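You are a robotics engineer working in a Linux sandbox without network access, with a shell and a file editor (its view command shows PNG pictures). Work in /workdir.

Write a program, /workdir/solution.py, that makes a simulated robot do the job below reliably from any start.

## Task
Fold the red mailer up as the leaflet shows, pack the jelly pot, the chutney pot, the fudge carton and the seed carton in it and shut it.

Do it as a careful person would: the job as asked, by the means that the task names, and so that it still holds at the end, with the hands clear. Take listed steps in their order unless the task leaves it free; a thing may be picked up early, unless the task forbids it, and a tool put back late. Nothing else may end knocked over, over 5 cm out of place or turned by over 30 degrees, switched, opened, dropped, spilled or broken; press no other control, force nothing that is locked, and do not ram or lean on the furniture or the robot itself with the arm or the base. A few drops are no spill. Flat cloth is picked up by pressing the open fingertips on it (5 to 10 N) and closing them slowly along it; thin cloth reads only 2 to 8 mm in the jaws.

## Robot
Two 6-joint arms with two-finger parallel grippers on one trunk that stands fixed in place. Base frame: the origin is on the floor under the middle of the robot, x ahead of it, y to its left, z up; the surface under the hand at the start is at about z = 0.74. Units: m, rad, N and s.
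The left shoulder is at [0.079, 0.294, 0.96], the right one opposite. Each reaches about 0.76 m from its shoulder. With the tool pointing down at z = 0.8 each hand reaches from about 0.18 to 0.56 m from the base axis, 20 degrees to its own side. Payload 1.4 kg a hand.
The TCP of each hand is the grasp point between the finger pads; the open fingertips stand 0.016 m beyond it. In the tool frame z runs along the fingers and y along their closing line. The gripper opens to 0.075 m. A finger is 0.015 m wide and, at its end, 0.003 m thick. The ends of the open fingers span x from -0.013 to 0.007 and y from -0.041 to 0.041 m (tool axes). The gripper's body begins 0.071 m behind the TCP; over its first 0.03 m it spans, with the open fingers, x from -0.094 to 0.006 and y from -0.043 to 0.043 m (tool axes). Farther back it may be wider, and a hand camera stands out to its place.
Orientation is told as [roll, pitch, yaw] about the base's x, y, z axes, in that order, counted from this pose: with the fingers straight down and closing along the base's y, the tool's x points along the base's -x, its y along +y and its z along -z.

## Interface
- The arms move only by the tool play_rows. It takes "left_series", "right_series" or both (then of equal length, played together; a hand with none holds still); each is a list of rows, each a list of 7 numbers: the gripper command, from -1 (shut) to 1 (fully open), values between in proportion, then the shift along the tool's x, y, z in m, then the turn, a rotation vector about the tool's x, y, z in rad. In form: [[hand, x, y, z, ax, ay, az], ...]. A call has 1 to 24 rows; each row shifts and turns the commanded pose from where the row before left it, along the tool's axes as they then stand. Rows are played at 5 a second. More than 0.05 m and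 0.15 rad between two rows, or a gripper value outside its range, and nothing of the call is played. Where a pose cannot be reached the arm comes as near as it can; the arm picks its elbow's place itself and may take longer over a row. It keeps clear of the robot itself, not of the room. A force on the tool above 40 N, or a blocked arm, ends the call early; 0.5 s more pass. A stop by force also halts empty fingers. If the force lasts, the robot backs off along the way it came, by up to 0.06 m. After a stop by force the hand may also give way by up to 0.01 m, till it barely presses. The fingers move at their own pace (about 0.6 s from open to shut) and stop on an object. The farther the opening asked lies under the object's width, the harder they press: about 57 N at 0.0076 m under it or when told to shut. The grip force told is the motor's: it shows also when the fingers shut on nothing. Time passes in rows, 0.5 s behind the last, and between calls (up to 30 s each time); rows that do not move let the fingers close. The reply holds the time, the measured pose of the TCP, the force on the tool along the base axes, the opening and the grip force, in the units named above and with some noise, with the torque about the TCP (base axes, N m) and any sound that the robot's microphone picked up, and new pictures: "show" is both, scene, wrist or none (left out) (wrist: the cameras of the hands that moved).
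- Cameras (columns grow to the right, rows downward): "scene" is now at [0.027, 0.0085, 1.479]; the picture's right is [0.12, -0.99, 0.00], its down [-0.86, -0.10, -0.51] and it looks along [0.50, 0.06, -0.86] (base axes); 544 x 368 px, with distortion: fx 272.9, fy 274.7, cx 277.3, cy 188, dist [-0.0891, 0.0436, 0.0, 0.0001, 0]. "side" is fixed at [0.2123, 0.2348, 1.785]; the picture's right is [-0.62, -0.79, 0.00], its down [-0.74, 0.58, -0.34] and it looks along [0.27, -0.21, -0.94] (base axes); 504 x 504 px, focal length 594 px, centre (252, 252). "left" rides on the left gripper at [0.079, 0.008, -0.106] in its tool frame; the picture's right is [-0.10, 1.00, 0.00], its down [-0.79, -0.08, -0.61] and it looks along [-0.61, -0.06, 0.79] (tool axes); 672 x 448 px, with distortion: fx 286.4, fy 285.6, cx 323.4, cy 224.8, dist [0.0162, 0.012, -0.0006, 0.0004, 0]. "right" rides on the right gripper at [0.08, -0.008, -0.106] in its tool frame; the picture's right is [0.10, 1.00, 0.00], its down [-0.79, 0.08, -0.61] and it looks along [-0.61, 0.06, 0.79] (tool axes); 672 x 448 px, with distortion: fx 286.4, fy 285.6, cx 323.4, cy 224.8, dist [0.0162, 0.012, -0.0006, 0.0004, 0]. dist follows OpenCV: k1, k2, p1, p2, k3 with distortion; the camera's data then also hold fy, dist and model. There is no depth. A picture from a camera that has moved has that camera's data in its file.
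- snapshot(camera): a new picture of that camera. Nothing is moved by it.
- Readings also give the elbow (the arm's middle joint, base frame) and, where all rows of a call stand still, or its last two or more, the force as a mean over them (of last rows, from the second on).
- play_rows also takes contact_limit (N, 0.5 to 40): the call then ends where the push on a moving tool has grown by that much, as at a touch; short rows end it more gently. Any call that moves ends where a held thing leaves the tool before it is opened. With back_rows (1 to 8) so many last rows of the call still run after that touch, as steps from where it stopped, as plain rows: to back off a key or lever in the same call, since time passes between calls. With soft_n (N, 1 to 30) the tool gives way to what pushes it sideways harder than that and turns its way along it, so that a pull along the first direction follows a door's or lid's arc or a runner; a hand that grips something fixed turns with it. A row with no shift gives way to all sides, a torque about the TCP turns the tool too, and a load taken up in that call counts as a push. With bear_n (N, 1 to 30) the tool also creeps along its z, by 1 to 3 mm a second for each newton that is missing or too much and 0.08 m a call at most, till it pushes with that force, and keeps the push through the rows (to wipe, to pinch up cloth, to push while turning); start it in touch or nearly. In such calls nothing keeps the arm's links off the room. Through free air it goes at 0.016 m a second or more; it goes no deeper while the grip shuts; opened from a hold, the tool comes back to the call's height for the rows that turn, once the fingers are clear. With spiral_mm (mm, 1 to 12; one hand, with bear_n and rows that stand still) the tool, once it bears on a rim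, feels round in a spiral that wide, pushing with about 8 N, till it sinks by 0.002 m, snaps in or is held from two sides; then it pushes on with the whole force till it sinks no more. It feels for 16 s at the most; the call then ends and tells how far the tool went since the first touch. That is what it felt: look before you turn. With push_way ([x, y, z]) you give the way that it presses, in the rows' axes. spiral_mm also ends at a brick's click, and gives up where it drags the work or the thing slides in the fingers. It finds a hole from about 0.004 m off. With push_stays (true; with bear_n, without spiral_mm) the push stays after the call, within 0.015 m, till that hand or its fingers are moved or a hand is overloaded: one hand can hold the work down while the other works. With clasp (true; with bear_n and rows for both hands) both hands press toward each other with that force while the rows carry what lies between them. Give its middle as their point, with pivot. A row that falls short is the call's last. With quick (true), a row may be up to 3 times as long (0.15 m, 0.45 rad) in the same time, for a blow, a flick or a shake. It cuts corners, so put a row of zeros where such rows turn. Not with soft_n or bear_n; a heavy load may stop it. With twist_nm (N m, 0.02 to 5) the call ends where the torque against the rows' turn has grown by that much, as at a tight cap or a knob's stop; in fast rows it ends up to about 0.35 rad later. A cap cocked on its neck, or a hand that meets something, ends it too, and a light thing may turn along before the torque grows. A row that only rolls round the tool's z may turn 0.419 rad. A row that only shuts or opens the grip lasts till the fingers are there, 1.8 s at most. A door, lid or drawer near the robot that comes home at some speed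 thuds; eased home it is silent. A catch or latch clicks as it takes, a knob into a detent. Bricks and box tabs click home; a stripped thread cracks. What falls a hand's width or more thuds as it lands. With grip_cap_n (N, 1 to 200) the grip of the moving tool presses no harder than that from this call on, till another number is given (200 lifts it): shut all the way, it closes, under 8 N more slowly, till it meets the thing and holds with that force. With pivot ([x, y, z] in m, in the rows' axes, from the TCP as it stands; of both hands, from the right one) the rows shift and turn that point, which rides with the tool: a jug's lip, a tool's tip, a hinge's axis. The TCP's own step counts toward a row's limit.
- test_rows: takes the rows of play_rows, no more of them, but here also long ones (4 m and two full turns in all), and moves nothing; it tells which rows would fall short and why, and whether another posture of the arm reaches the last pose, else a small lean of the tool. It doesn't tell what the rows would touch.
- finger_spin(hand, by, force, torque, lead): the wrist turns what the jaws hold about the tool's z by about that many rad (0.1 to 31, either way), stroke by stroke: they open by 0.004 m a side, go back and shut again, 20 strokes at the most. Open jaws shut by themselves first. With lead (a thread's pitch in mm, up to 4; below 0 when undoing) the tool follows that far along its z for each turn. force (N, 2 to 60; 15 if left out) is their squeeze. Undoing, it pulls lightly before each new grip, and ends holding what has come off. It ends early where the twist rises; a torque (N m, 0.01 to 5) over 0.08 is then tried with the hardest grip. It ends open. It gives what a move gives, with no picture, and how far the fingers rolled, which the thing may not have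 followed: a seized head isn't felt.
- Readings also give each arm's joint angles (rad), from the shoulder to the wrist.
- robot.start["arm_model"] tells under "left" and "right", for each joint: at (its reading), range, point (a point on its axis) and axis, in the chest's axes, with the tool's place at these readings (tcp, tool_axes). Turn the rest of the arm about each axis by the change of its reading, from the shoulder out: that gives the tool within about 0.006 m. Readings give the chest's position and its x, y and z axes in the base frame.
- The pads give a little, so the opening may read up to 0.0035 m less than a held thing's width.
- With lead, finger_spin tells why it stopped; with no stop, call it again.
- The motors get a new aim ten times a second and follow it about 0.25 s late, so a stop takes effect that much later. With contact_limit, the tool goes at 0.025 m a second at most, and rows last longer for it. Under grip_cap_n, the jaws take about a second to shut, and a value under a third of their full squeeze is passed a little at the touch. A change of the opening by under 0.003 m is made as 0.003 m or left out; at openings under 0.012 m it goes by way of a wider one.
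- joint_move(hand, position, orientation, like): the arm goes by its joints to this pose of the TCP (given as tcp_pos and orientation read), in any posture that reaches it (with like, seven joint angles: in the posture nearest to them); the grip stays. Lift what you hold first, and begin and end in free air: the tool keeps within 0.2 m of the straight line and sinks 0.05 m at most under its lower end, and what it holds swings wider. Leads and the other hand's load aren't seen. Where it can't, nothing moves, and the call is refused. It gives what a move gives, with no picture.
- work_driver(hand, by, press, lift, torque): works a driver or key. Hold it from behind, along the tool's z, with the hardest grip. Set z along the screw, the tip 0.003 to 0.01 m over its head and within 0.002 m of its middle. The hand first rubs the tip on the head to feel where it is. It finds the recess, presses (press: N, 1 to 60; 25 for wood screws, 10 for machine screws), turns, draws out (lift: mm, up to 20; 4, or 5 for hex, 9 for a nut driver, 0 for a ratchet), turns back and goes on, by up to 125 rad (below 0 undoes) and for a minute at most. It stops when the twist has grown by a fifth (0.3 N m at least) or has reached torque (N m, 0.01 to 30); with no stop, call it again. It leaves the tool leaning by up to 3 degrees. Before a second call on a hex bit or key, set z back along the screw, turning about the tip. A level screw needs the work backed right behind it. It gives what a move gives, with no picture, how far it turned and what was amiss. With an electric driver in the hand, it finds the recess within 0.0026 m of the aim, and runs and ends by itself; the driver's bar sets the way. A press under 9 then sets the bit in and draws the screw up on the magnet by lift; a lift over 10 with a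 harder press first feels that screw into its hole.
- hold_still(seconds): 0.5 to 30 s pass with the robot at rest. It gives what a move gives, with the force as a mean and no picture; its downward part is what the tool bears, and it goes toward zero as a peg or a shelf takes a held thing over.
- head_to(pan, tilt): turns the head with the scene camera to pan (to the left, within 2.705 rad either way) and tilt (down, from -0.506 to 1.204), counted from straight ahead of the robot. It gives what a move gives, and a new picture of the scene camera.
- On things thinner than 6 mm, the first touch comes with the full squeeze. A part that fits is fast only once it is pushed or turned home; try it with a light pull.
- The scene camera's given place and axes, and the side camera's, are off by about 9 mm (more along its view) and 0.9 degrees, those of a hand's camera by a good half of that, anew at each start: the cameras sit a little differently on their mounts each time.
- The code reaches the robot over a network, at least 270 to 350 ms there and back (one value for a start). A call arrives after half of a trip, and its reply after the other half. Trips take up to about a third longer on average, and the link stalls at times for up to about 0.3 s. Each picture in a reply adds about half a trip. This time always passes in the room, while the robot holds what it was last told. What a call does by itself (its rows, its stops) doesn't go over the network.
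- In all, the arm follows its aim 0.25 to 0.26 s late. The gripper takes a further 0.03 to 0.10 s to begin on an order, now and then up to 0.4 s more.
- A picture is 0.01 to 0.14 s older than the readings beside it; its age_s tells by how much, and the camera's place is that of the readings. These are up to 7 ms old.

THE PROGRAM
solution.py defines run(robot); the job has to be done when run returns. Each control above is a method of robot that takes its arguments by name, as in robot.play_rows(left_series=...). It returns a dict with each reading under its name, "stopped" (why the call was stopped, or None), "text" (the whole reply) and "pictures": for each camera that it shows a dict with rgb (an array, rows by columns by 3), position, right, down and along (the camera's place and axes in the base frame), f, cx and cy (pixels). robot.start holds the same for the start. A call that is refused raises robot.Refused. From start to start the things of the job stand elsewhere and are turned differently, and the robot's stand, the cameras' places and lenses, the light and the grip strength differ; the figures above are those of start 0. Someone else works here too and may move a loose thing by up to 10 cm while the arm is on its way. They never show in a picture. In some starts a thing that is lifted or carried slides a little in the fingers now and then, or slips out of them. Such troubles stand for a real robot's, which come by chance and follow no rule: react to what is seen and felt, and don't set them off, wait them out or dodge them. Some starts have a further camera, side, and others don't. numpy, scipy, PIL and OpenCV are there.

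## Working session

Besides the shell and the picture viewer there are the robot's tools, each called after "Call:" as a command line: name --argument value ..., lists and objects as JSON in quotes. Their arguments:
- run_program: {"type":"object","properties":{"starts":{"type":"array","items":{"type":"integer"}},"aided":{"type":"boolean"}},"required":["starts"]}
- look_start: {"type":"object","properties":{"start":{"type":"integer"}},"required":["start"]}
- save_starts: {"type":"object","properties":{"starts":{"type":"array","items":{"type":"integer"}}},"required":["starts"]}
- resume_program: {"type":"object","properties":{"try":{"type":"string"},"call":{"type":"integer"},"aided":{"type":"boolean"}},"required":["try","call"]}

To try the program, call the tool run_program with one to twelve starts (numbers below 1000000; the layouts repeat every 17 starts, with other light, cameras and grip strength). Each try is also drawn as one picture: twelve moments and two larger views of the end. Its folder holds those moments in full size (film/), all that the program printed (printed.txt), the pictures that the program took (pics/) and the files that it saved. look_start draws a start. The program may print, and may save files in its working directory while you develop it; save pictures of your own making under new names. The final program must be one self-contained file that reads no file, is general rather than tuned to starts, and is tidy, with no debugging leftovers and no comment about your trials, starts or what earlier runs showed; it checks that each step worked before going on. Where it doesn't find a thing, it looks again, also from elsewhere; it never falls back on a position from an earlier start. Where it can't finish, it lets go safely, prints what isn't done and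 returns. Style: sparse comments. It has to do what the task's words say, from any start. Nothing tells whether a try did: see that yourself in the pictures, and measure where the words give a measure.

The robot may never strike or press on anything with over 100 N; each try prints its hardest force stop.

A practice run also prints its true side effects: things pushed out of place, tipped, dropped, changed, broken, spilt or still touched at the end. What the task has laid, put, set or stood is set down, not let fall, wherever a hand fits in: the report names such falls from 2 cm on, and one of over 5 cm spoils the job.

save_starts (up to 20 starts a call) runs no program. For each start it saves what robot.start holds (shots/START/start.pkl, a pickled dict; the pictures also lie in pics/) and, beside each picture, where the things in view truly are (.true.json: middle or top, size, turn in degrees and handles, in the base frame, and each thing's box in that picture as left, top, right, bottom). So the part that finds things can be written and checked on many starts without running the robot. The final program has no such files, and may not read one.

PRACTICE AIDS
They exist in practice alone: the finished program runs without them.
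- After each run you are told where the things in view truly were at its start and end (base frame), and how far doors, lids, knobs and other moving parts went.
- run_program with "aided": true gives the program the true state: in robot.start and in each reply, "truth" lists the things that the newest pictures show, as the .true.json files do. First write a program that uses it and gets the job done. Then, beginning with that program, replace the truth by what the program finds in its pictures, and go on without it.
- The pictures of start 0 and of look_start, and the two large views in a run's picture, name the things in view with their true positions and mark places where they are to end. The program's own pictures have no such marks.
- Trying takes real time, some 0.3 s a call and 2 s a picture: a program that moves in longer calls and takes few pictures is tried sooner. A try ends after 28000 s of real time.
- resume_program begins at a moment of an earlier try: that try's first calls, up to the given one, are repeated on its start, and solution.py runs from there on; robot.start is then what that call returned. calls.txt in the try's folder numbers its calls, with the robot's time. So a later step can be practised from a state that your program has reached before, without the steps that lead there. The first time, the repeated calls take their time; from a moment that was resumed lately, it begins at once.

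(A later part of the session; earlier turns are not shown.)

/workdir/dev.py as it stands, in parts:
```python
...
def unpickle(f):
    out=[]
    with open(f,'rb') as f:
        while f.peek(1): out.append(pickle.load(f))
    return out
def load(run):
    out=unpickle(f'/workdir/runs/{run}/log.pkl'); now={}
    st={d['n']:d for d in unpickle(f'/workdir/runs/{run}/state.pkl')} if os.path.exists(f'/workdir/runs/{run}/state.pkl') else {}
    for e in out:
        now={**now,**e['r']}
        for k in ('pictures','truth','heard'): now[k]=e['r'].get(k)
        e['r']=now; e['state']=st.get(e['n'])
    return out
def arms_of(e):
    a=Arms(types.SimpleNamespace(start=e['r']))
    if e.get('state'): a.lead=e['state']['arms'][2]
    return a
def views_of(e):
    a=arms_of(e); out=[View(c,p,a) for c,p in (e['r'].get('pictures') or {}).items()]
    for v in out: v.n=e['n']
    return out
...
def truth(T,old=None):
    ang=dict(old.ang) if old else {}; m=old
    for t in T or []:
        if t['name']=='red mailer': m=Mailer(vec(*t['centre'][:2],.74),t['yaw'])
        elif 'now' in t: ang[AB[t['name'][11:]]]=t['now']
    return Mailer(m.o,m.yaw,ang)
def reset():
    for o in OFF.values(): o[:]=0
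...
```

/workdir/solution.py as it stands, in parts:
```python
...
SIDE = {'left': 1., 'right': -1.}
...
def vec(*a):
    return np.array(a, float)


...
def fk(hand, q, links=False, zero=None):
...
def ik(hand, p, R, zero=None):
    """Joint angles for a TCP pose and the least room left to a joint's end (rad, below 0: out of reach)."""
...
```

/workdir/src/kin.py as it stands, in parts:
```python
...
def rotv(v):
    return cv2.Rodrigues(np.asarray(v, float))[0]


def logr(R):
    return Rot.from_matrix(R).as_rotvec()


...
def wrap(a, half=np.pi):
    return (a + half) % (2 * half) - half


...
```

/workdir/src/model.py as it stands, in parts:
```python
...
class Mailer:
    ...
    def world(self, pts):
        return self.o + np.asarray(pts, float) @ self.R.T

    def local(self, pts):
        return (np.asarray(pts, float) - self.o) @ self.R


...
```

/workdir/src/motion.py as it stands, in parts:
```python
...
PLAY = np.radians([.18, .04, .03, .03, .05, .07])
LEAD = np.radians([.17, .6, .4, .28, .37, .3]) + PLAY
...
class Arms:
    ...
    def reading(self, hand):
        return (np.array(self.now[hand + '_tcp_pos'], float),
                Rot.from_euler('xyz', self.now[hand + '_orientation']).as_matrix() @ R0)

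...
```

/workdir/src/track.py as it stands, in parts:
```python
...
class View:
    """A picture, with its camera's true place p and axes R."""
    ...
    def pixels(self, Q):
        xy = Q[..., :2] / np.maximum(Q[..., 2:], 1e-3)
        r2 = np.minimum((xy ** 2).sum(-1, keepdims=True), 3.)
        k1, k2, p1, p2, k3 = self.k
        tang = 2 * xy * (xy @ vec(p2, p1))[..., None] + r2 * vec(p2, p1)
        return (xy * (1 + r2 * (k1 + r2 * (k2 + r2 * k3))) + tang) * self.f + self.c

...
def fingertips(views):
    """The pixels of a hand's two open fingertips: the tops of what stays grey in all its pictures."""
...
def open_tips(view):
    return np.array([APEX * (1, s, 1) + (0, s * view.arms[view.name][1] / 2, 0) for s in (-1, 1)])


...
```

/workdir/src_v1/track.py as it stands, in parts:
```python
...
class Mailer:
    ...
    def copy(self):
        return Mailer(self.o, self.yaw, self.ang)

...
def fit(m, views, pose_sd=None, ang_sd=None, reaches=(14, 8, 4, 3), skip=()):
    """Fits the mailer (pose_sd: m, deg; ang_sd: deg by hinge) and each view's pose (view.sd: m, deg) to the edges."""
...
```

```bash
cd /workdir && cat > tmp/val2.py <<'E'
import sys; sys.path.insert(0,'/workdir')
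from dev import *
import dev
for s in sys.argv[1:]:
    A=load(f'058_start{s}'); B=load(f'056_start{s}'); T=truth(A[0]['r']['truth'])
    VA=[v for e in A[1:] for v in views_of(e)]; VB=[v for e in B[1:] if e['call']=='snapshot' for v in views_of(e) if v.name in SIDE and v.arms[v.name][1]>.07]
    print('truth',T.o,T.yaw,truth(B[-1]['r']['truth']).o,truth(B[-1]['r']['truth']).yaw)
    tips={h:fingertips([v for v in VA if v.name==h]) for h in SIDE}; print(tips,{h:fingertips([v for v in VB if v.name==h]) for h in SIDE})
    for tag,V,free in (('A',VA,1),('B',VB,1),('AB',VA+VB,1),('A fixed',VA,0),('B fixed',VB,0),('AB fixed',VA+VB,0)):
        reset()
        f=fit(T,V,dict(x=.03,y=.03,yaw=4) if free else {},(48,32,20,12,6,3),tips)
        print(s,tag,'fit',(f.o-T.o)[:2]*1e3,round(wrap(f.yaw-T.yaw,180),2),'hits',int(f.hits.sum()),int(f.tried.sum()))
        for c in SIDE:
            J=np.array([v.jitter for v in V if v.name==c]); print('   ',c,OFF[c][:3]*1e3,np.degrees(OFF[c][3:6]),np.degrees(OFF[c][6:]),'jitter',J[:,:3].std(0)*1e3,np.degrees(J[:,3:].std(0)))
E
python3 tmp/val2.py 9 3
```

```text
truth [ 0.38 -0.11  0.74] -80.0 [ 0.38 -0.11  0.74] -80.0
{'left': array([[255.53, 195.  ],
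       [424.87, 179.25]]), 'right': array([[237.86, 211.25],
       [414.78, 224.75]])} {'left': array([[255.59, 195.25],
       [424.88, 179.  ]]), 'right': array([[237.82, 211.25],
       [414.8 , 225.  ]])}
9 A fit [ 5.94 -3.99] -1.33 hits 5306 7922
    left [-8.15 -0.11  8.48] [-0.4   0.13  0.43] [ 2.12 -1.11 -0.03 -3.61  1.73 -1.55] jitter [0.29 0.7  0.35] [0.13 0.13 0.12]
    right [ -1.28 -13.67  15.76] [ 0.03 -0.37 -0.28] [-2.06 -0.26  0.34 -0.66 -2.3  -0.12] jitter [0.44 0.97 0.36] [0.24 0.13 0.22]
9 B fit [ 5.19 -8.21] -1.82 hits 8276 12293
    left [-6.84 -0.23  8.15] [-0.58 -0.25  0.39] [ 2.31 -0.5   0.4  -4.4   2.18 -1.78] jitter [0.74 0.54 0.51] [0.09 0.09 0.1 ]
    right [ -1.38 -13.4   14.91] [ 0.2  -0.27 -0.23] [-2.59 -0.63  1.13 -0.91 -2.04 -0.31] jitter [0.66 1.06 0.54] [0.14 0.11 0.09]
9 AB fit [ 5.62 -7.77] -1.8 hits 13109 20209
    left [-7.76 -0.69  6.71] [-0.83 -0.16  0.58] [ 2.04 -0.12 -0.25 -4.04  1.76 -1.77] jitter [0.68 0.69 0.51] [0.13 0.12 0.14]
    right [ -1.56 -13.4   14.73] [ 0.09 -0.13 -0.52] [-2.64 -0.38  0.83 -0.84 -2.18 -0.02] jitter [0.62 1.13 0.48] [0.18 0.12 0.15]
9 A fixed fit [0. 0.] 0.0 hits 5120 7914
    left [-9.05 -0.36  7.1 ] [-0.53  0.32  0.72] [ 1.94 -3.01  2.54 -4.09  1.82 -0.56] jitter [0.47 0.97 0.36] [0.21 0.13 0.16]
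    right [ -1.38 -13.76  14.9 ] [-0.03 -0.32 -0.28] [-1.   -0.6   0.88 -0.75 -2.2  -0.29] jitter [0.4  1.04 0.38] [0.23 0.09 0.22]
9 B fixed fit [0. 0.] 0.0 hits 7893 12299
    left [-7.6  -0.23  6.92] [-0.62  0.02  0.44] [ 1.63 -1.81  2.2  -4.16  1.92 -1.46] jitter [0.73 1.3  0.37] [0.15 0.1  0.12]
    right [ -1.51 -13.43  14.9 ] [ 0.2  -0.23 -0.2 ] [-0.98 -0.71  1.22 -0.9  -2.02 -0.47] jitter [0.62 1.13 0.56] [0.15 0.11 0.09]
9 AB fixed fit [0. 0.] 0.0 hits 12292 20201
    left [-8.47 -0.91  5.01] [-0.95  0.14  0.51] [ 1.44 -1.31  1.43 -3.81  1.56 -1.52] jitter [0.55 1.14 0.35] [0.17 0.09 0.13]
    right [ -1.71 -13.36  14.37] [ 0.07 -0.08 -0.49] [-1.03 -0.45  0.95 -0.84 -2.12 -0.15] jitter [0.6  1.14 0.49] [0.18 0.11 0.15]
truth [ 0.35 -0.07  0.74] 8.0 [ 0.36 -0.07  0.74] 8.0
{'left': array([[243.83, 192.25],
       [416.  , 176.75]]), 'right': array([[238.1 , 186.5 ],
       [393.09, 198.75]])} {'left': array([[243.87, 192.25],
       [416.03, 176.75]]), 'right': array([[238.07, 186.5 ],
       [393.04, 198.75]])}
3 A fit [-4.93 -1.92] 0.28 hits 4696 7274
    left [-2.73  0.61 11.06] [-0.27 -0.04  0.08] [-0.26 -0.13  0.54  1.07 -0.26  2.1 ] jitter [0.44 0.6  0.44] [0.13 0.09 0.12]
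    right [ 2.47  0.8  -3.05] [0.26 0.36 0.46] [ 0.16 -0.12  0.57  0.38  1.26  1.52] jitter [0.46 0.58 0.37] [0.08 0.04 0.11]
3 B fit [-1.75 -2.1 ] 0.54 hits 8757 12974
    left [-3.76  1.51 11.25] [-0.1   0.19  0.1 ] [-0.34  0.46  0.21  1.08  0.15  2.1 ] jitter [0.58 0.6  0.56] [0.06 0.1  0.09]
    right [ 3.55  0.4  -3.06] [0.34 0.11 0.45] [0.75 0.02 0.33 0.59 1.44 1.7 ] jitter [0.47 0.47 0.58] [0.07 0.07 0.06]
3 AB fit [-2.16  0.4 ] 0.73 hits 13147 20221
    left [-2.98  0.84 10.47] [-0.28 -0.04  0.28] [-0.69  0.35  0.34  1.18 -0.11  2.16] jitter [0.59 0.88 0.57] [0.14 0.13 0.12]
    right [ 3.04  1.01 -3.79] [0.28 0.19 0.34] [ 0.95  0.46 -0.12  0.59  1.39  1.89] jitter [0.8  0.74 0.66] [0.11 0.11 0.1 ]
3 A fixed fit [0. 0.] 0.0 hits 4591 7282
    left [-2.3   0.63 11.55] [-0.21 -0.16 -0.04] [-0.67  0.53 -0.56  1.49 -0.16  1.51] jitter [0.6  0.74 0.4 ] [0.12 0.13 0.12]
    right [ 2.62  0.87 -1.78] [0.37 0.33 0.37] [ 0.03  0.36 -0.33  0.67  1.16  1.73] jitter [0.46 0.52 0.42] [0.09 0.11 0.09]
3 B fixed fit [0. 0.] 0.0 hits 8710 12995
    left [-3.14  1.21 10.72] [-0.2  -0.04 -0.02] [-0.45  0.52  0.13  1.13  0.4   1.64] jitter [0.74 0.77 0.49] [0.08 0.12 0.09]
    right [ 3.82  0.54 -2.29] [0.45 0.07 0.29] [ 0.63  0.38 -0.34  0.8   1.44  2.14] jitter [0.56 0.71 0.71] [0.09 0.08 0.1 ]
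3 AB fixed fit [0. 0.] 0.0 hits 13109 20264
    left [-2.5   0.6  10.35] [-0.31 -0.2   0.18] [-0.6   0.76 -0.37  1.46  0.11  1.7 ] jitter [0.91 1.13 0.58] [0.15 0.16 0.13]
    right [ 3.21  1.16 -3.01] [0.41 0.19 0.2 ] [ 0.51  0.59 -0.47  0.75  1.31  2.2 ] jitter [0.76 0.78 0.71] [0.11 0.11 0.11]
```

```bash
cd /workdir && cat > tmp/meas.py <<'E'
import sys; sys.path.insert(0,'/workdir')
from dev import *
import dev
J0=dev.JITTER_SD.copy(); out=[]
for s in '9 3 1 102 104 106 107 109 114 115 116'.split():
    V=[]; T=None
    for run in ('058','056'):
        if not os.path.exists(f'runs/{run}_start{s}'): continue
        L=load(f'{run}_start{s}'); T=T or truth(L[0]['r']['truth'])
        for e in L[1:]:
            if run=='056' and e['call']!='snapshot': continue
            for v in views_of(e):
                if v.name in SIDE and v.arms[v.name][1]>.07:
                    v.run=run; v.lead=arms_of(e).lead[v.name]; v.qr=ik(v.name,*arms_of(e).reading(v.name),zero=0)[0]; v.F=e['r'][v.name+'_contact_force']; V.append(v)
    tips={h:fingertips([v for v in V if v.name==h]) for h in SIDE}
    reset(); dev.JITTER_SD=J0*1.5
    f=fit(T,V,dict(x=.03,y=.03,yaw=4),(48,32,20,12,6,3),tips)
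    dev.JITTER_SD=np.r_[[.01]*3,np.radians([2.]*3)]
    for v in V:
        g=fit(f,[v],{},(12,6,3,3))
        if g.hits.sum()<100: continue
        e=v.edges; ok=np.abs(e['miss'])<1.2
        out.append(dict(s=s,h=v.name,run=v.run,q=v.qr,lead=v.lead,told=v.told,intr=(v.f,v.c,v.k),P=T.world(e['flat'][ok]),px=e['px'][ok],n=e['n'][ok],p=T.world(f.local(v.p)),R=T.R@f.R.T@v.R,tips=tips[v.name],open=open_tips(v),off=OFF[v.name].copy(),rms=e['miss'][ok].std()))
    print(s,len(V),np.median([d['rms'] for d in out if d['s']==s]))
pickle.dump(out,open('tmp/meas.pkl','wb'))
E
python3 tmp/meas.py; cat > tmp/meas2.py <<'E'
import sys; sys.path.insert(0,'/workdir')
from dev import *
D=unpickle('tmp/meas.pkl')[0]
s,h=sys.argv[1:3]
for d in D:
    if d['s']==s and d['h']==h:
        p,R=d['told']; o=d['off']; p,R=p+R@o[:3],R@rotv(o[3:6])
        A=d['R']@R.T; t=d['p']-A@p
        print(d['run'],np.round(np.degrees(d['q'])).astype(int),np.round(np.degrees(ik(h,t,A,zero=0)[0]-d['q']),1),np.round(d['lead']/LEAD).astype(int),len(d['P']))
E
python3 tmp/meas2.py 9 left
```

```text
9 70 0.34258812059667654
3 70 0.3700541161165761
1 52 0.3651746666181552
102 18 0.4242035976831886
104 18 0.4179904077100108
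106 18 0.4123033613854381
107 18 0.38182128194588616
109 18 0.42796700508324936
114 18 0.4257195135553976
115 18 0.37446371463277234
116 18 0.40028233779770317
058 [-30   7 103  70  91 -30] [-0.  -4.6  3.4 -3.4  1.5 -2. ] [-1 -1  1 -1  1 -1] 137
058 [23 16 94 70 90 22] [ 2.4 -3.7  3.9 -4.9  1.9  0.8] [ 1  1 -1 -1  1  1] 162
058 [ 16  17  97  57  78 -74] [ 2.7 -3.7  3.3 -4.5  2.8  0.5] [-1  1  1 -1 -1 -1] 272
058 [  2  23 112  43  50 -87] [ 2.1 -4.3  4.1 -5.5  2.4  0.1] [-1  1  1 -1 -1 -1] 295
058 [ 24   2 130  20  80 -19] [ 3.1 -3.8  2.7 -3.8  3.5  0.8] [ 1 -1  1 -1  1  1] 287
058 [ 31  13 118  27 103  28] [ 2.6 -3.   3.1 -4.3  2.9  0.9] [ 1  1 -1  1  1  1] 147
058 [  2  30 111  37  45   3] [ 1.8 -4.3  5.4 -6.8  2.  -0. ] [-1  1 -1  1 -1 -1] 248
058 [ 14  34  90  45  68 -11] [ 1.6 -3.9  5.  -5.9  2.3 -0.3] [ 1  1 -1  1  1 -1] 237
058 [ 28  -2 135  41  82 -52] [ 4.3 -3.6  2.2 -3.7  3.   2.5] [ 1 -1  1 -1  1 -1] 153
056 [ 55  41  96 -11  98   5] [ 2.1 -2.3  2.7 -4.2  3.3 -1. ] [ 0  1 -1 -1  1  1] 126
056 [ 42  50  60  49 103  19] [ 2.2 -3.3  5.3 -6.1  2.6 -0.1] [ 0  1 -1  1  1  1] 154
056 [ 50  31 107  -1  77 -13] [ 2.  -2.6  3.  -4.6  3.1 -0.8] [ 0 -1  1 -1 -1 -1] 171
056 [ 47  49  55  64  82 -83] [ 2.6 -3.3  5.5 -6.9  2.7  0.4] [ 0  1 -1  1  1 -1] 173
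056 [ 35  50  57  59  62 -62] [ 2.3 -3.8  6.1 -7.2  2.8 -0. ] [ 0  1  1 -1 -1  1] 194
056 [ 49  36  92  12  62 -65] [ 2.3 -2.5  3.8 -6.3  3.7  0.1] [ 0 -1  1 -1 -1 -1] 101
056 [ 52  50  66  31  74 -23] [ 1.9 -3.4  5.5 -6.8  3.  -0.6] [ 0  1 -1  1  1  1] 133
056 [ 44  50  57  56 106  21] [ 2.3 -3.3  5.5 -6.2  2.6 -0. ] [ 0 -1 -1  1  1  1] 156
056 [ 48  41  96  -1 119  26] [ 2.1 -2.1  2.9 -4.4  3.3 -0.3] [ 0 -1  1 -1  1  1] 137
056 [45 46 67 57 93 40] [ 2.5 -3.   4.8 -6.2  2.6  0.3] [ 0  1 -1  1 -1  1] 184
056 [ 41  65  35  54  62 -46] [  1.9  -6.8  12.6 -10.5   2.7  -0.6] [ 0  1 -1  0 -1 -1] 142
056 [ 55  52  71  33 117 -18] [ 1.9 -2.6  4.  -4.9  2.6 -0.2] [ 0 -1  1 -1  1  1] 125
056 [ 48  48  60  65 102  56] [ 2.4 -3.1  5.4 -6.5  2.5  0.3] [ 0 -1 -1  1 -1  1] 187
056 [ 54  34 107  -8 102 -34] [ 2.  -2.3  2.8 -4.6  3.  -0.7] [ 0 -1  1 -1 -1 -1] 152
056 [ 49  64  32  76  82 -43] [ 2.3 -5.4  9.7 -8.7  2.7 -0.1] [ 0  1 -1  1 -1 -1] 158
056 [ 58  60  38  71 111 103] [ 2.1 -5.1  9.7 -8.9  2.4 -0. ] [ 0 -1  0 -1  1  1] 171
056 [ 50  31  93  18 101  13] [ 2.3 -2.3  2.7 -4.2  2.8 -0.6] [ 0 -1  1 -1 -1 -1] 171
056 [ 36  36 108 -12  53 -81] [ 2.3 -2.7  3.8 -6.   3.2 -0.4] [ 0  1  1 -1 -1 -1] 106
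056 [ 60  62  43  56 107  38] [ 2.  -3.5  6.2 -6.6  2.5 -0.2] [ 0  1 -1  1  1  1] 163
056 [ 39  35 105  -1  73  76] [ 2.5 -2.5  3.8 -6.   3.6 -0.4] [ 0 -1  1 -1 -1  1] 130
056 [ 47  45  80  20 116  33] [ 2.  -2.3  3.5 -4.9  3.1  0. ] [ 0  1 -1  1  1 -1] 140
056 [ 39  49  73  20  46 -50] [ 2.2 -3.5  5.6 -7.3  3.2 -0.3] [ 0  1 -1  0 -1 -1] 101
056 [ 49  54  60  42  72 -35] [ 1.9 -3.3  5.5 -6.8  2.9 -0.4] [ 0  1 -1  1  1  1] 143
056 [44 64 41 61 75 36] [ 2.2 -5.   9.3 -9.   2.7 -0.2] [ 0  1 -1  1  1  1] 129
056 [ 54  32 107   2  89  -1] [ 2.4 -2.1  2.2 -4.1  3.5 -0.3] [ 0 -1  1 -1  1 -1] 184
056 [ 43  46  71  27  96 102] [ 2.2 -3.5  6.3 -7.5  3.  -0.6] [ 0  1 -1  1  1  1] 112
```

```bash
cd /workdir && cat > tmp/meas3.py <<'E'
import sys; sys.path.insert(0,'/workdir')
from dev import *
from scipy.optimize import least_squares
D=unpickle('tmp/meas.pkl')[0]
def fk2(hand,q,dl,base):
    s=SIDE[hand]
    pts=np.array([(.06,.3*s,.96),(.08,.3*s,.96),(.08,.3*s,1.224),(.325,.3*s,1.284),(.399,.3*s,1.284),(.399,.3*s,1.284),(.5653,.3*s,1.24)])
    pts=pts+np.cumsum(dl,0)
    axes=[(0,0,-s),(0,1,0),(0,1,0),(0,1,0),(0,0,s),(-s,0,0)]
    R=rotv(base); t=pts[0]-R@pts[0]; out=[]
    for p,a,d in zip(pts,axes,q-[0,0,np.pi/2,0,np.pi/2,0]):
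        J=rotv(np.array(a)*d); out.append((R@p+t,R@np.array(a,float))); t=t+R@(p-J@p); R=R@J
    return R@pts[6]+t,R@np.array([[0,0,1.],[0,1,0],[-1,0,0]]),out
def gravity(h,q):
    p,R,links=fk(h,q,True,zero=0); P=[l[0] for l in links]
    pts=[((P[1]+P[2])/2,1.2,2),((P[2]+P[3])/2,.9,3),(P[4],.45,4),(p+R@vec(-.03,0,-.1),.9,6)]
    return np.array([sum(a@np.cross(c-o,vec(0,0,-9.81*m)) for c,m,k in pts if i<k) for i,(o,a) in enumerate(links)])
r=np.radians
for d in D:
    v=View.__new__(View); v.f,v.c,v.k=d['intr']; d['v']=v
    def m(y): return ((v.pixels((d['P']-d['p']-d['R']@(y[:3]-np.cross(y[3:],(0,0,.14))))@(d['R']@rotv(y[3:])))-d['px'])*d['n']).sum(1)
    J=np.array([(m(np.eye(6)[k]*1e-5)-m(np.zeros(6)))/1e-5 for k in range(6)]).T
    d['C']=np.linalg.inv(J.T@J/1.**2); d['g']=gravity(d['h'],d['q'])
TERMS=dict(mount=np.r_[.007,.007,.009,r([.7]*3)],zero=r([1.5,1.2,1.2,2.2,2,2]),b=np.full(3,.005),t=r([.7,.7,1e-4]),l=np.full(18,.003),g=r([.3,.2,.3,1,1,1]),s=r([.2]*6),k=np.full(6,.02),sc=np.full(1,.02))
def model(x,d):
    q=d['q']+x['zero']+x['g']*d['g']+(x['s']-PLAY)*d['lead']/LEAD+x['k']*(d['q']-vec(.4,.5,1.6,.6,1.57,0))
    dl=np.r_[x['b'],x['l']].reshape(7,3).copy(); dl[1:]+=x['sc']*np.array([(.02,0,0),(0,0,.264),(.245,0,.06),(.074,0,0),(0,0,0),(.1663,0,-.044)])
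    o,A,_=fk2(d['h'],q,dl,x['t']); p,R=d['told']; p,R=p+R@x['mount'][:3],R@rotv(x['mount'][3:])
    return o+A@p,A@R,p,R
def err(x,d):
    p,R,_,_=model(x,d); w=logr(d['R'].T@R)
    return np.r_[d['R'].T@(p-d['p'])+np.cross(w,(0,0,.14)),w]
def solve(S,terms,jit=(.0006,.12)):
    terms=['mount','zero']+terms; sd=np.concatenate([TERMS[t] for t in terms]); cuts=np.cumsum([len(TERMS[t]) for t in terms])[:-1]
    def un(y): return {**{t:0*s for t,s in TERMS.items()},**dict(zip(terms,np.split(y*sd,cuts)))}
    W=[np.linalg.inv(np.linalg.cholesky(d['C']+np.diag(np.r_[[jit[0]]*3,r([jit[1]]*3)]**2))) for d in S]
    def res(y):
        x=un(y); d=S[0]; _,_,p,R=model(x,d)
        return np.concatenate([y,(d['v'].pixels((d['open']-p)@R)-d['tips']).ravel()/1.]+[w@err(x,d) for w,d in zip(W,S)])
    s=least_squares(res,np.zeros(len(sd)),method='lm',max_nfev=400)
    return un(s.x),2*s.cost,2*s.cost+np.linalg.slogdet(s.jac.T@s.jac)[1]
if __name__=='__main__':
  for terms in sys.argv[1:]:
    terms=[t for t in terms.split(',') if t]; ev=[]; X=[]; E=[]
    for s in '9','3','1':
        for h in SIDE:
            S=[d for d in D if d['s']==s and d['h']==h]
            x,c,e=solve(S,terms); ev.append(e); X.append(x); E+=[err(x,d) for d in S]
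    E=np.array(E); print(terms,'evidence',np.round(ev).astype(int),int(sum(ev)),'sd',E[:,:3].std(0)*1e3,np.degrees(E[:,3:].std(0)))
    if os.environ.get('V'):
        for t in terms:
            for x in X: print('    ',t,np.round(x[t]*(1e3 if t in 'bl' else 100 if t in('k','sc') else 57.3),2))
E
python3 tmp/meas3.py , b b,t l b,t,l g s k sc b,g b,k b,s b,t,l,g,s,k
```

```text
[] evidence [2988  922 1134  756  579  431] 6809 sd [1.78 2.05 1.77] [0.35 0.28 0.27]
['b'] evidence [1091  920  737  740  461  406] 4354 sd [1.55 1.25 1.35] [0.28 0.24 0.17]
['b', 't'] evidence [780 411 407 674 343 307] 2923 sd [1.37 0.96 1.25] [0.18 0.19 0.12]
['l'] evidence [896 792 920 672 510 338] 4128 sd [1.51 1.23 1.53] [0.27 0.24 0.16]
['b', 't', 'l'] evidence [403 378 399 628 314 268] 2390 sd [1.13 0.74 1.04] [0.17 0.19 0.11]
['g'] evidence [2006  851  928  683  571  414] 5453 sd [1.62 1.56 1.62] [0.32 0.26 0.27]
['s'] evidence [2676  877 1095  694  545  407] 6293 sd [1.67 1.85 1.72] [0.35 0.29 0.26]
['k'] evidence [2033  840  882  712  578  412] 5457 sd [1.59 1.56 1.61] [0.32 0.28 0.26]
['sc'] evidence [2212  881 1072  759  584  436] 5943 sd [1.61 1.72 1.91] [0.34 0.26 0.23]
['b', 'g'] evidence [809 830 622 674 449 392] 3775 sd [1.32 1.11 1.28] [0.24 0.23 0.18]
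['b', 'k'] evidence [696 818 640 681 466 396] 3696 sd [1.26 1.12 1.22] [0.24 0.23 0.17]
['b', 's'] evidence [997 886 745 681 439 386] 4132 sd [1.44 1.15 1.28] [0.28 0.25 0.17]
['b', 't', 'l', 'g', 's', 'k'] evidence [423 405 393 589 338 279] 2426 sd [1.04 0.69 0.97] [0.14 0.17 0.08]
```

```bash
cd /workdir && V=1 python3 tmp/meas3.py b,t b,t,l
```

```text
['b', 't'] evidence [780 411 407 674 343 307] 2923 sd [1.37 0.96 1.25] [0.18 0.19 0.12]
     b [-17.86  -2.85   4.81]
     b [-0.13 -1.56 -0.85]
     b [ 5.77  4.52 -0.96]
     b [ 0.    1.3  -3.34]
     b [ 4.18  4.68 -0.26]
     b [-1.19  4.37 -1.22]
     t [ 0.16 -0.95  0.  ]
     t [-0.72 -1.32 -0.  ]
     t [ 0.15 -0.99 -0.  ]
     t [-0.21 -0.39 -0.  ]
     t [ 0.1  -1.37 -0.  ]
     t [-0.44 -0.9   0.  ]
['b', 't', 'l'] evidence [403 378 399 628 314 268] 2390 sd [1.13 0.74 1.04] [0.17 0.19 0.11]
     b [-12.67  -7.34   0.57]
     b [ 2.68 -0.71 -2.6 ]
     b [ 5.97  3.14 -1.42]
     b [-2.07  1.28 -2.01]
     b [10.    3.74 -1.8 ]
     b [ 4.9   8.5  -4.61]
     t [ 0.15 -0.51 -0.  ]
     t [-0.63 -1.26 -0.  ]
     t [ 0.2  -0.98 -0.  ]
     t [-0.28 -0.42 -0.  ]
     t [ 0.1  -1.08  0.  ]
     t [-0.38 -0.62  0.  ]
     l [-4.79  0.11  0.25  1.25  0.11 -1.9  -2.84  0.11 -1.93 -2.95  0.11  0.15 -1.44 -1.56  0.15 -1.44  0.17 -0.45]
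     l [-2.27 -0.05 -0.96  0.89 -0.05 -0.05 -2.26 -0.05 -1.04 -0.18 -0.05 -0.81 -1.51  0.76 -0.81 -1.51  0.45 -0.19]
     l [ 2.76 -0.08 -0.55  0.63 -0.08 -1.21 -2.31 -0.08 -0.64 -1.13 -0.08 -0.86 -1.1   2.16 -0.86 -1.1  -0.09  0.48]
     l [ 5.9   0.46 -0.72  0.15  0.46 -2.01 -1.4   0.46 -0.24 -2.74  0.46 -0.04 -0.98 -2.2  -0.04 -0.98 -0.32 -0.41]
     l [-2.84 -0.15 -0.72  0.57 -0.15 -0.86 -2.38 -0.15 -1.12  0.65 -0.15 -0.41 -2.08 -2.23 -0.41 -2.08  0.84  0.04]
     l [-5.59 -0.2  -1.66  0.77 -0.2   0.15 -1.8  -0.2   0.23  0.27 -0.2  -0.22 -2.29  2.38 -0.22 -2.29 -0.01  0.75]
```

```bash
cd /workdir && python3 - <<'E'
import pickle,json
for s in (9,3):
    d=pickle.load(open(f'shots/{s}/start.pkl','rb'))
    print(json.dumps(d['arm_model']['left'])[:1500]); print({k:v for k,v in d.items() if k.startswith('chest') or k.startswith('left_j') or k.startswith('left_e')})
E
cat > tmp/meas4.py <<'E'
import sys; sys.path.insert(0,'/workdir'); sys.path.insert(0,'/workdir/tmp')
import meas3
from meas3 import *
def fk3(hand,q,dl,tw):
    s=SIDE[hand]
    pts=np.array([(.06,.3*s,.96),(.08,.3*s,.96),(.08,.3*s,1.224),(.325,.3*s,1.284),(.399,.3*s,1.284),(.399,.3*s,1.284),(.5653,.3*s,1.24)])
    pts=pts+np.cumsum(dl,0)
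    axes=[(0,0,-s),(0,1,0),(0,1,0),(0,1,0),(0,0,s),(-s,0,0)]
    R=np.eye(3); t=np.zeros(3)
    for p,a,d,w in zip(pts,axes,q-[0,0,np.pi/2,0,np.pi/2,0],tw):
        J=rotv(w)@rotv(np.array(a)*d); t=t+R@(p-J@p); R=R@J
    return R@pts[6]+t,R@np.array([[0,0,1.],[0,1,0],[-1,0,0]])
TERMS.update(j3=r([2.]),w=r([.7]*15),f=np.full(1,.02))
def model(x,d):
    q=d['q']+x['zero']+x['g']*d['g']+(x['s']-PLAY)*d['lead']/LEAD+x['k']*(d['q']-vec(.4,.5,1.6,.6,1.57,0))
    dl=np.r_[x['b'],x['l']].reshape(7,3).copy()
    tw=np.r_[x['t'],x['w']].reshape(6,3).copy(); tw[2,2]+=x['j3'][0]
    o,A=fk3(d['h'],q,dl,tw); p,R=d['told']; p,R=p+R@x['mount'][:3],R@rotv(x['mount'][3:])
    return o+A@p,A@R,p,R
meas3.model=model
for terms in sys.argv[1:]:
    terms=[t for t in terms.split(',') if t]; ev=[]; X=[]; E=[]
    for s in '9','3','1':
        for h in SIDE:
            S=[d for d in D if d['s']==s and d['h']==h]
            x,c,e=solve(S,terms); ev.append(e); X.append(x); E+=[err(x,d) for d in S]
    E=np.array(E); print(terms,'evidence',np.round(ev).astype(int),int(sum(ev)),'sd',E[:,:3].std(0)*1e3,np.degrees(E[:,3:].std(0)))
    if os.environ.get('V'):
        for t in terms:
            for x in X: print('    ',t,np.round(x[t]*(1e3 if t in 'bl' else 100 if t in('k','sc') else 57.3),2))
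E
python3 tmp/meas4.py j3 b,t,j3 b,t,w,l
```

```text
{"at": [0.78173, 0.32149, 0.0, 1.55648, 1.26013, 1.56312, 0.77702], "range": [[-2.58309, 3.01942], [-1.53589, 2.05949], [0.0, 0.0], [0.03491, 3.05433], [-1.53589, 1.53589], [0.03491, 3.10669], [-2.05949, 2.05949]], "point": [[0.06, 0.3, -0.0409], [0.0742, 0.2859, 0.0], [0.0742, 0.2859, 0.0], [0.1334, 0.2271, 0.2505], [0.312, 0.0498, 0.2336], [0.3402, 0.0218, 0.1598], [0.3121, 0.0494, 0.1243]], "axis": [[0.0, 0.0, -1.0], [0.7045, 0.7097, 0.0], [0.0, 0.0, 0.0], [0.7045, 0.7097, 0.0], [0.7045, 0.7097, 0.0], [0.7097, -0.7045, 0.0037], [0.0028, 0.0081, 1.0]], "slides": [false, false, false, false, false, false, false], "tcp": [0.2677, 0.0485, -0.0066], "tool_axes": [[-1.0, 0.0048, 0.0028], [0.0047, 1.0, -0.0081], [-0.0028, -0.0081, -1.0]]}
{'left_joint angles': [0.782, 0.321, 0.0, 1.557, 1.26, 1.564, 0.777], 'left_elbow': [0.133, 0.2269, 1.2099], 'chest position': [-0.0, -0.0001, 0.9601], 'chest axes': [[1.0, 0.0, 0.0], [0.0, 1.0, 0.0], [0.0, 0.0, 1.0]]}
{"at": [0.62622, 0.41783, 0.0, 1.41895, 1.29695, 1.56294, 0.62134], "range": [[-2.58309, 3.01942], [-1.53589, 2.05949], [0.0, 0.0], [0.03491, 3.05433], [-1.53589, 1.53589], [0.03491, 3.10669], [-2.05949, 2.05949]], "point": [[0.06, 0.3, -0.0409], [0.0762, 0.2883, 0.0], [0.0762, 0.2883, 0.0], [0.163, 0.2255, 0.2413], [0.3673, 0.0777, 0.2348], [0.3998, 0.0542, 0.1611], [0.3678, 0.077, 0.1255]], "axis": [[0.0, 0.0, -1.0], [0.5861, 0.8103, 0.0], [0.0, 0.0, 0.0], [0.5861, 0.8103, 0.0], [0.5861, 0.8103, 0.0], [0.8102, -0.5861, 0.0079], [-0.0018, 0.011, 0.9999]], "slides": [false, false, false, false, false, false, false], "tcp": [0.3241, 0.0758, -0.0056], "tool_axes": [[-1.0, 0.0048, -0.0018], [0.0048, 0.9999, -0.011], [0.0018, -0.011, -0.9999]]}
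{'left_joint angles': [0.627, 0.417, 0.0, 1.419, 1.297, 1.564, 0.621], 'left_elbow': [0.1629, 0.2251, 1.2008], 'chest position': [-0.0001, 0.0001, 0.9601], 'chest axes': [[1.0, 0.0, 0.0], [0.0, 1.0, 0.0], [0.0, 0.0, 1.0]]}
['j3'] evidence [2913  874 1098  761  576  436] 6658 sd [1.76 2.06 1.78] [0.34 0.26 0.26]
['b', 't', 'j3'] evidence [780 414 413 680 348 308] 2943 sd [1.37 0.96 1.24] [0.18 0.19 0.12]
['b', 't', 'w', 'l'] evidence [409 391 411 630 316 266] 2422 sd [1.06 0.73 1.01] [0.16 0.18 0.11]
```

```bash
cd /workdir && cat exp/c1.py; python3 - <<'E'
from dev import *
for s in (9,3,1):
  for run in ('056','058'):
    if not os.path.exists(f'runs/{run}_start{s}'): continue
    L=load(f'{run}_start{s}'); last=None
    for e in L:
        for t in e['r']['truth'] or []:
            if t['name']=='red mailer' and (t['centre'],t['yaw'])!=last: last=(t['centre'],t['yaw']); print(run,s,e['n'],last)
E
```

```text
class T(Closing):
    def look(s):
        s.box = Mailer(*s.robot.place(), s.robot.ang())
def run(robot):
    j = begin(T, robot); a = j.arms; j.look(); m = j.box
    rng = np.random.default_rng(1)
    def far(h): return tool(vec(.3, .42 * SIDE[h], TABLE + .19), -UP, BACK)
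    a.play({h: a.swing(h, (*far(h), OPEN)) for h in SIDE})
    j.robot.snapshot(camera='scene'); j.robot.snapshot(camera='side')
    for h in SIDE:
        n = 0
        while n < 26:
            az, tilt, roll = rng.uniform(-15, 100), rng.uniform(0, 58), rng.uniform(-100, 100)
            out = vec(-sd(az), SIDE[h] * cd(az), 0)
            along = leaning(out, tilt)
            cam = rotv(unit(along) * np.radians(roll * (n % 2))) @ (out - UP * .01 * 0)
            c = m.world((rng.uniform(-.07, .07), rng.uniform(-.03, .15), 0))
            tip = c + UP * rng.uniform(.07, .14)
            p, R = tool(tip, along, cam)
            if room(h, p, R) < .08 or np.vstack(hand_hulls(p, R, OPEN))[:, 2].min() < TABLE + .06 or np.vstack(hand_hulls(p, R, OPEN))[:, 0].max() > .6: continue
            way = a.swing(h, (p, R, OPEN))
            if min(np.vstack(hand_hulls(w[0], w[1], OPEN))[:, 2].min() for w in way) < TABLE + .05 or min(room(h, *w[:2]) for w in way) < 0: continue
            a.move(h, *way); j.robot.snapshot(camera=h); n += 1
        for az, tilt in ((10, 45), (70, 30)):
            out = vec(-sd(az), SIDE[h] * cd(az), 0); tip = m.world((0, .03, CARD))
            at = lambda z: tool(tip + UP * z, leaning(out, tilt), out)
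            if min(room(h, *at(z)) for z in (0, .1)) < .05: continue
            a.move(h, *a.swing(h, (*at(.12), 0)), at(.02)); j.robot.snapshot(camera=h)
            for f in (2, 6, 12, 0):
                a.move(h, *[loaded(h, *at(0), tip, -UP * f)] * 3, step=.01); j.robot.snapshot(camera=h)
            a.move(h, at(.12))
        a.move(h, *a.swing(h, (*far(h), OPEN)))
056 9 0 ([0.377, -0.114, 0.741], -80.0)
056 9 66 ([0.377, -0.114, 0.742], -80.0)
056 9 67 ([0.377, -0.114, 0.741], -80.0)
056 9 155 ([0.378, -0.114, 0.741], -80.0)
058 9 0 ([0.377, -0.114, 0.741], -80.0)
056 3 0 ([0.35, -0.067, 0.741], 8.0)
056 3 61 ([0.353, -0.071, 0.741], 8.0)
056 3 67 ([0.354, -0.072, 0.741], 8.0)
056 3 68 ([0.354, -0.072, 0.742], 8.0)
056 3 128 ([0.358, -0.068, 0.741], 8.0)
056 3 134 ([0.358, -0.067, 0.742], 8.0)
058 3 0 ([0.35, -0.067, 0.741], 8.0)
056 1 0 ([0.372, 0.095, 0.741], -82.0)
056 1 76 ([0.372, 0.095, 0.742], -82.0)
056 1 137 ([0.374, 0.097, 0.741], -82.0)
056 1 139 ([0.375, 0.097, 0.741], -82.0)
056 1 143 ([0.375, 0.098, 0.741], -82.0)
056 1 154 ([0.375, 0.098, 0.742], -82.0)
```

```bash
cd /workdir && cat > tmp/meas5.py <<'E'
import sys; sys.path.insert(0,'/workdir'); sys.path.insert(0,'/workdir/tmp')
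from meas3 import *
TERMS['b'][:]=.01; TERMS['t'][:2]=r(1.5)
for s in '9 3 102 104 106 107 109 114 115 116'.split():
    for h in SIDE:
        S=[d for d in D if d['s']==s and d['h']==h and d['run']=='058']
        x0,c0,e0=solve(S,[]); x,c,e=solve(S,['b','t']); x2,c2,e2=solve(S,['b','t','l']);  x3,c3,e3=solve(S,['b','t','g']); print(s,h,int(e0),int(e),int(e2),int(e3),x['b']*1e3,np.degrees(x['t'][:2]),np.degrees(x['zero']))
E
python3 tmp/meas5.py
```

```text
9 left 783 174 168 174 [-18.37  -7.18   4.21] [ 0.18 -0.56] [ 0.35 -0.09  0.51 -4.79  1.68 -2.02]
9 right 303 150 159 147 [-2.5  -0.2  -1.71] [-0.82 -1.3 ] [-0.9   0.49  0.46 -0.74 -2.8   0.09]
3 left 330 162 165 159 [ 5.71  5.72 -2.23] [ 0.17 -0.86] [ 0.35  0.55  0.16  1.31 -0.53  2.56]
3 right 232 189 158 184 [4.68 3.02 1.16] [-0.19 -0.1 ] [ 0.01 -0.26  1.21 -0.17  1.11  1.64]
102 left 280 164 157 168 [-6.56 -3.01  1.21] [ 0.7  -0.12] [-1.04 -0.18  0.32 -1.25 -2.21 -0.22]
102 right 251 145 147 148 [-5.45  2.13  1.09] [-0.45 -0.94] [ 0.46  0.66  0.2  -2.16  0.48 -1.07]
104 left 188 158 152 152 [ 1.75  1.37 -1.81] [ 0.31 -0.71] [-0.67 -0.12  0.75 -0.27 -1.92  1.05]
104 right 242 160 160 159 [5.4  3.66 1.72] [-0.56 -0.07] [ 0.25 -0.23  0.45  0.32  0.99  0.23]
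106 left 254 152 151 150 [5.51 1.06 2.24] [ 0.34 -0.58] [-0.31  0.63  0.46  0.36 -1.32  0.47]
106 right 196 146 144 134 [-1.8   3.39  0.81] [-0.4  -0.73] [-0.07  0.49  0.08 -1.14  0.01  1.22]
107 left 347 153 155 152 [  2.69 -10.09   4.73] [ 0.61 -0.27] [ 1.24  0.4   0.05  0.25  3.65 -4.54]
107 right 284 194 161 172 [ 1.83  0.96 -1.44] [-0.54 -1.04] [-0.53  0.24  0.84 -0.13 -0.75  2.35]
109 left 192 155 162 156 [-1.25 -3.47  1.22] [ 0.29 -0.59] [ 0.17  0.63  0.08 -0.53  1.74  2.61]
109 right 284 151 147 141 [ 9.49  0.71 -1.76] [-0.27 -0.46] [ 0.03  0.11  0.05  1.8  -0.8  -1.37]
114 left 210 151 158 143 [ 1.55 -0.07  0.44] [ 0.51 -0.79] [-0.9   0.47  0.62  0.21 -1.45  3.2 ]
114 right 236 138 143 141 [-0.68  2.23  2.52] [-0.79 -0.93] [ 0.42  0.27  0.53 -1.51 -0.   -1.6 ]
115 left 323 192 167 187 [ 9.97 -0.52 -1.21] [ 0.33 -0.82] [ 0.03  0.12  0.53  1.4  -0.9   0.96]
115 right 441 149 150 144 [-11.31   3.25   3.91] [-0.58 -0.16] [-0.08  0.18  0.37 -3.34  0.39  0.62]
116 left 233 141 154 146 [ 2.13 -2.01 -0.01] [ 0.72 -0.68] [-0.1   0.11  0.47  0.    0.31  2.07]
116 right 484 154 164 154 [ 4.16  5.58 -3.33] [-0.87 -1.38] [ 1.36  0.43  0.43  0.86  2.75 -4.98]
```

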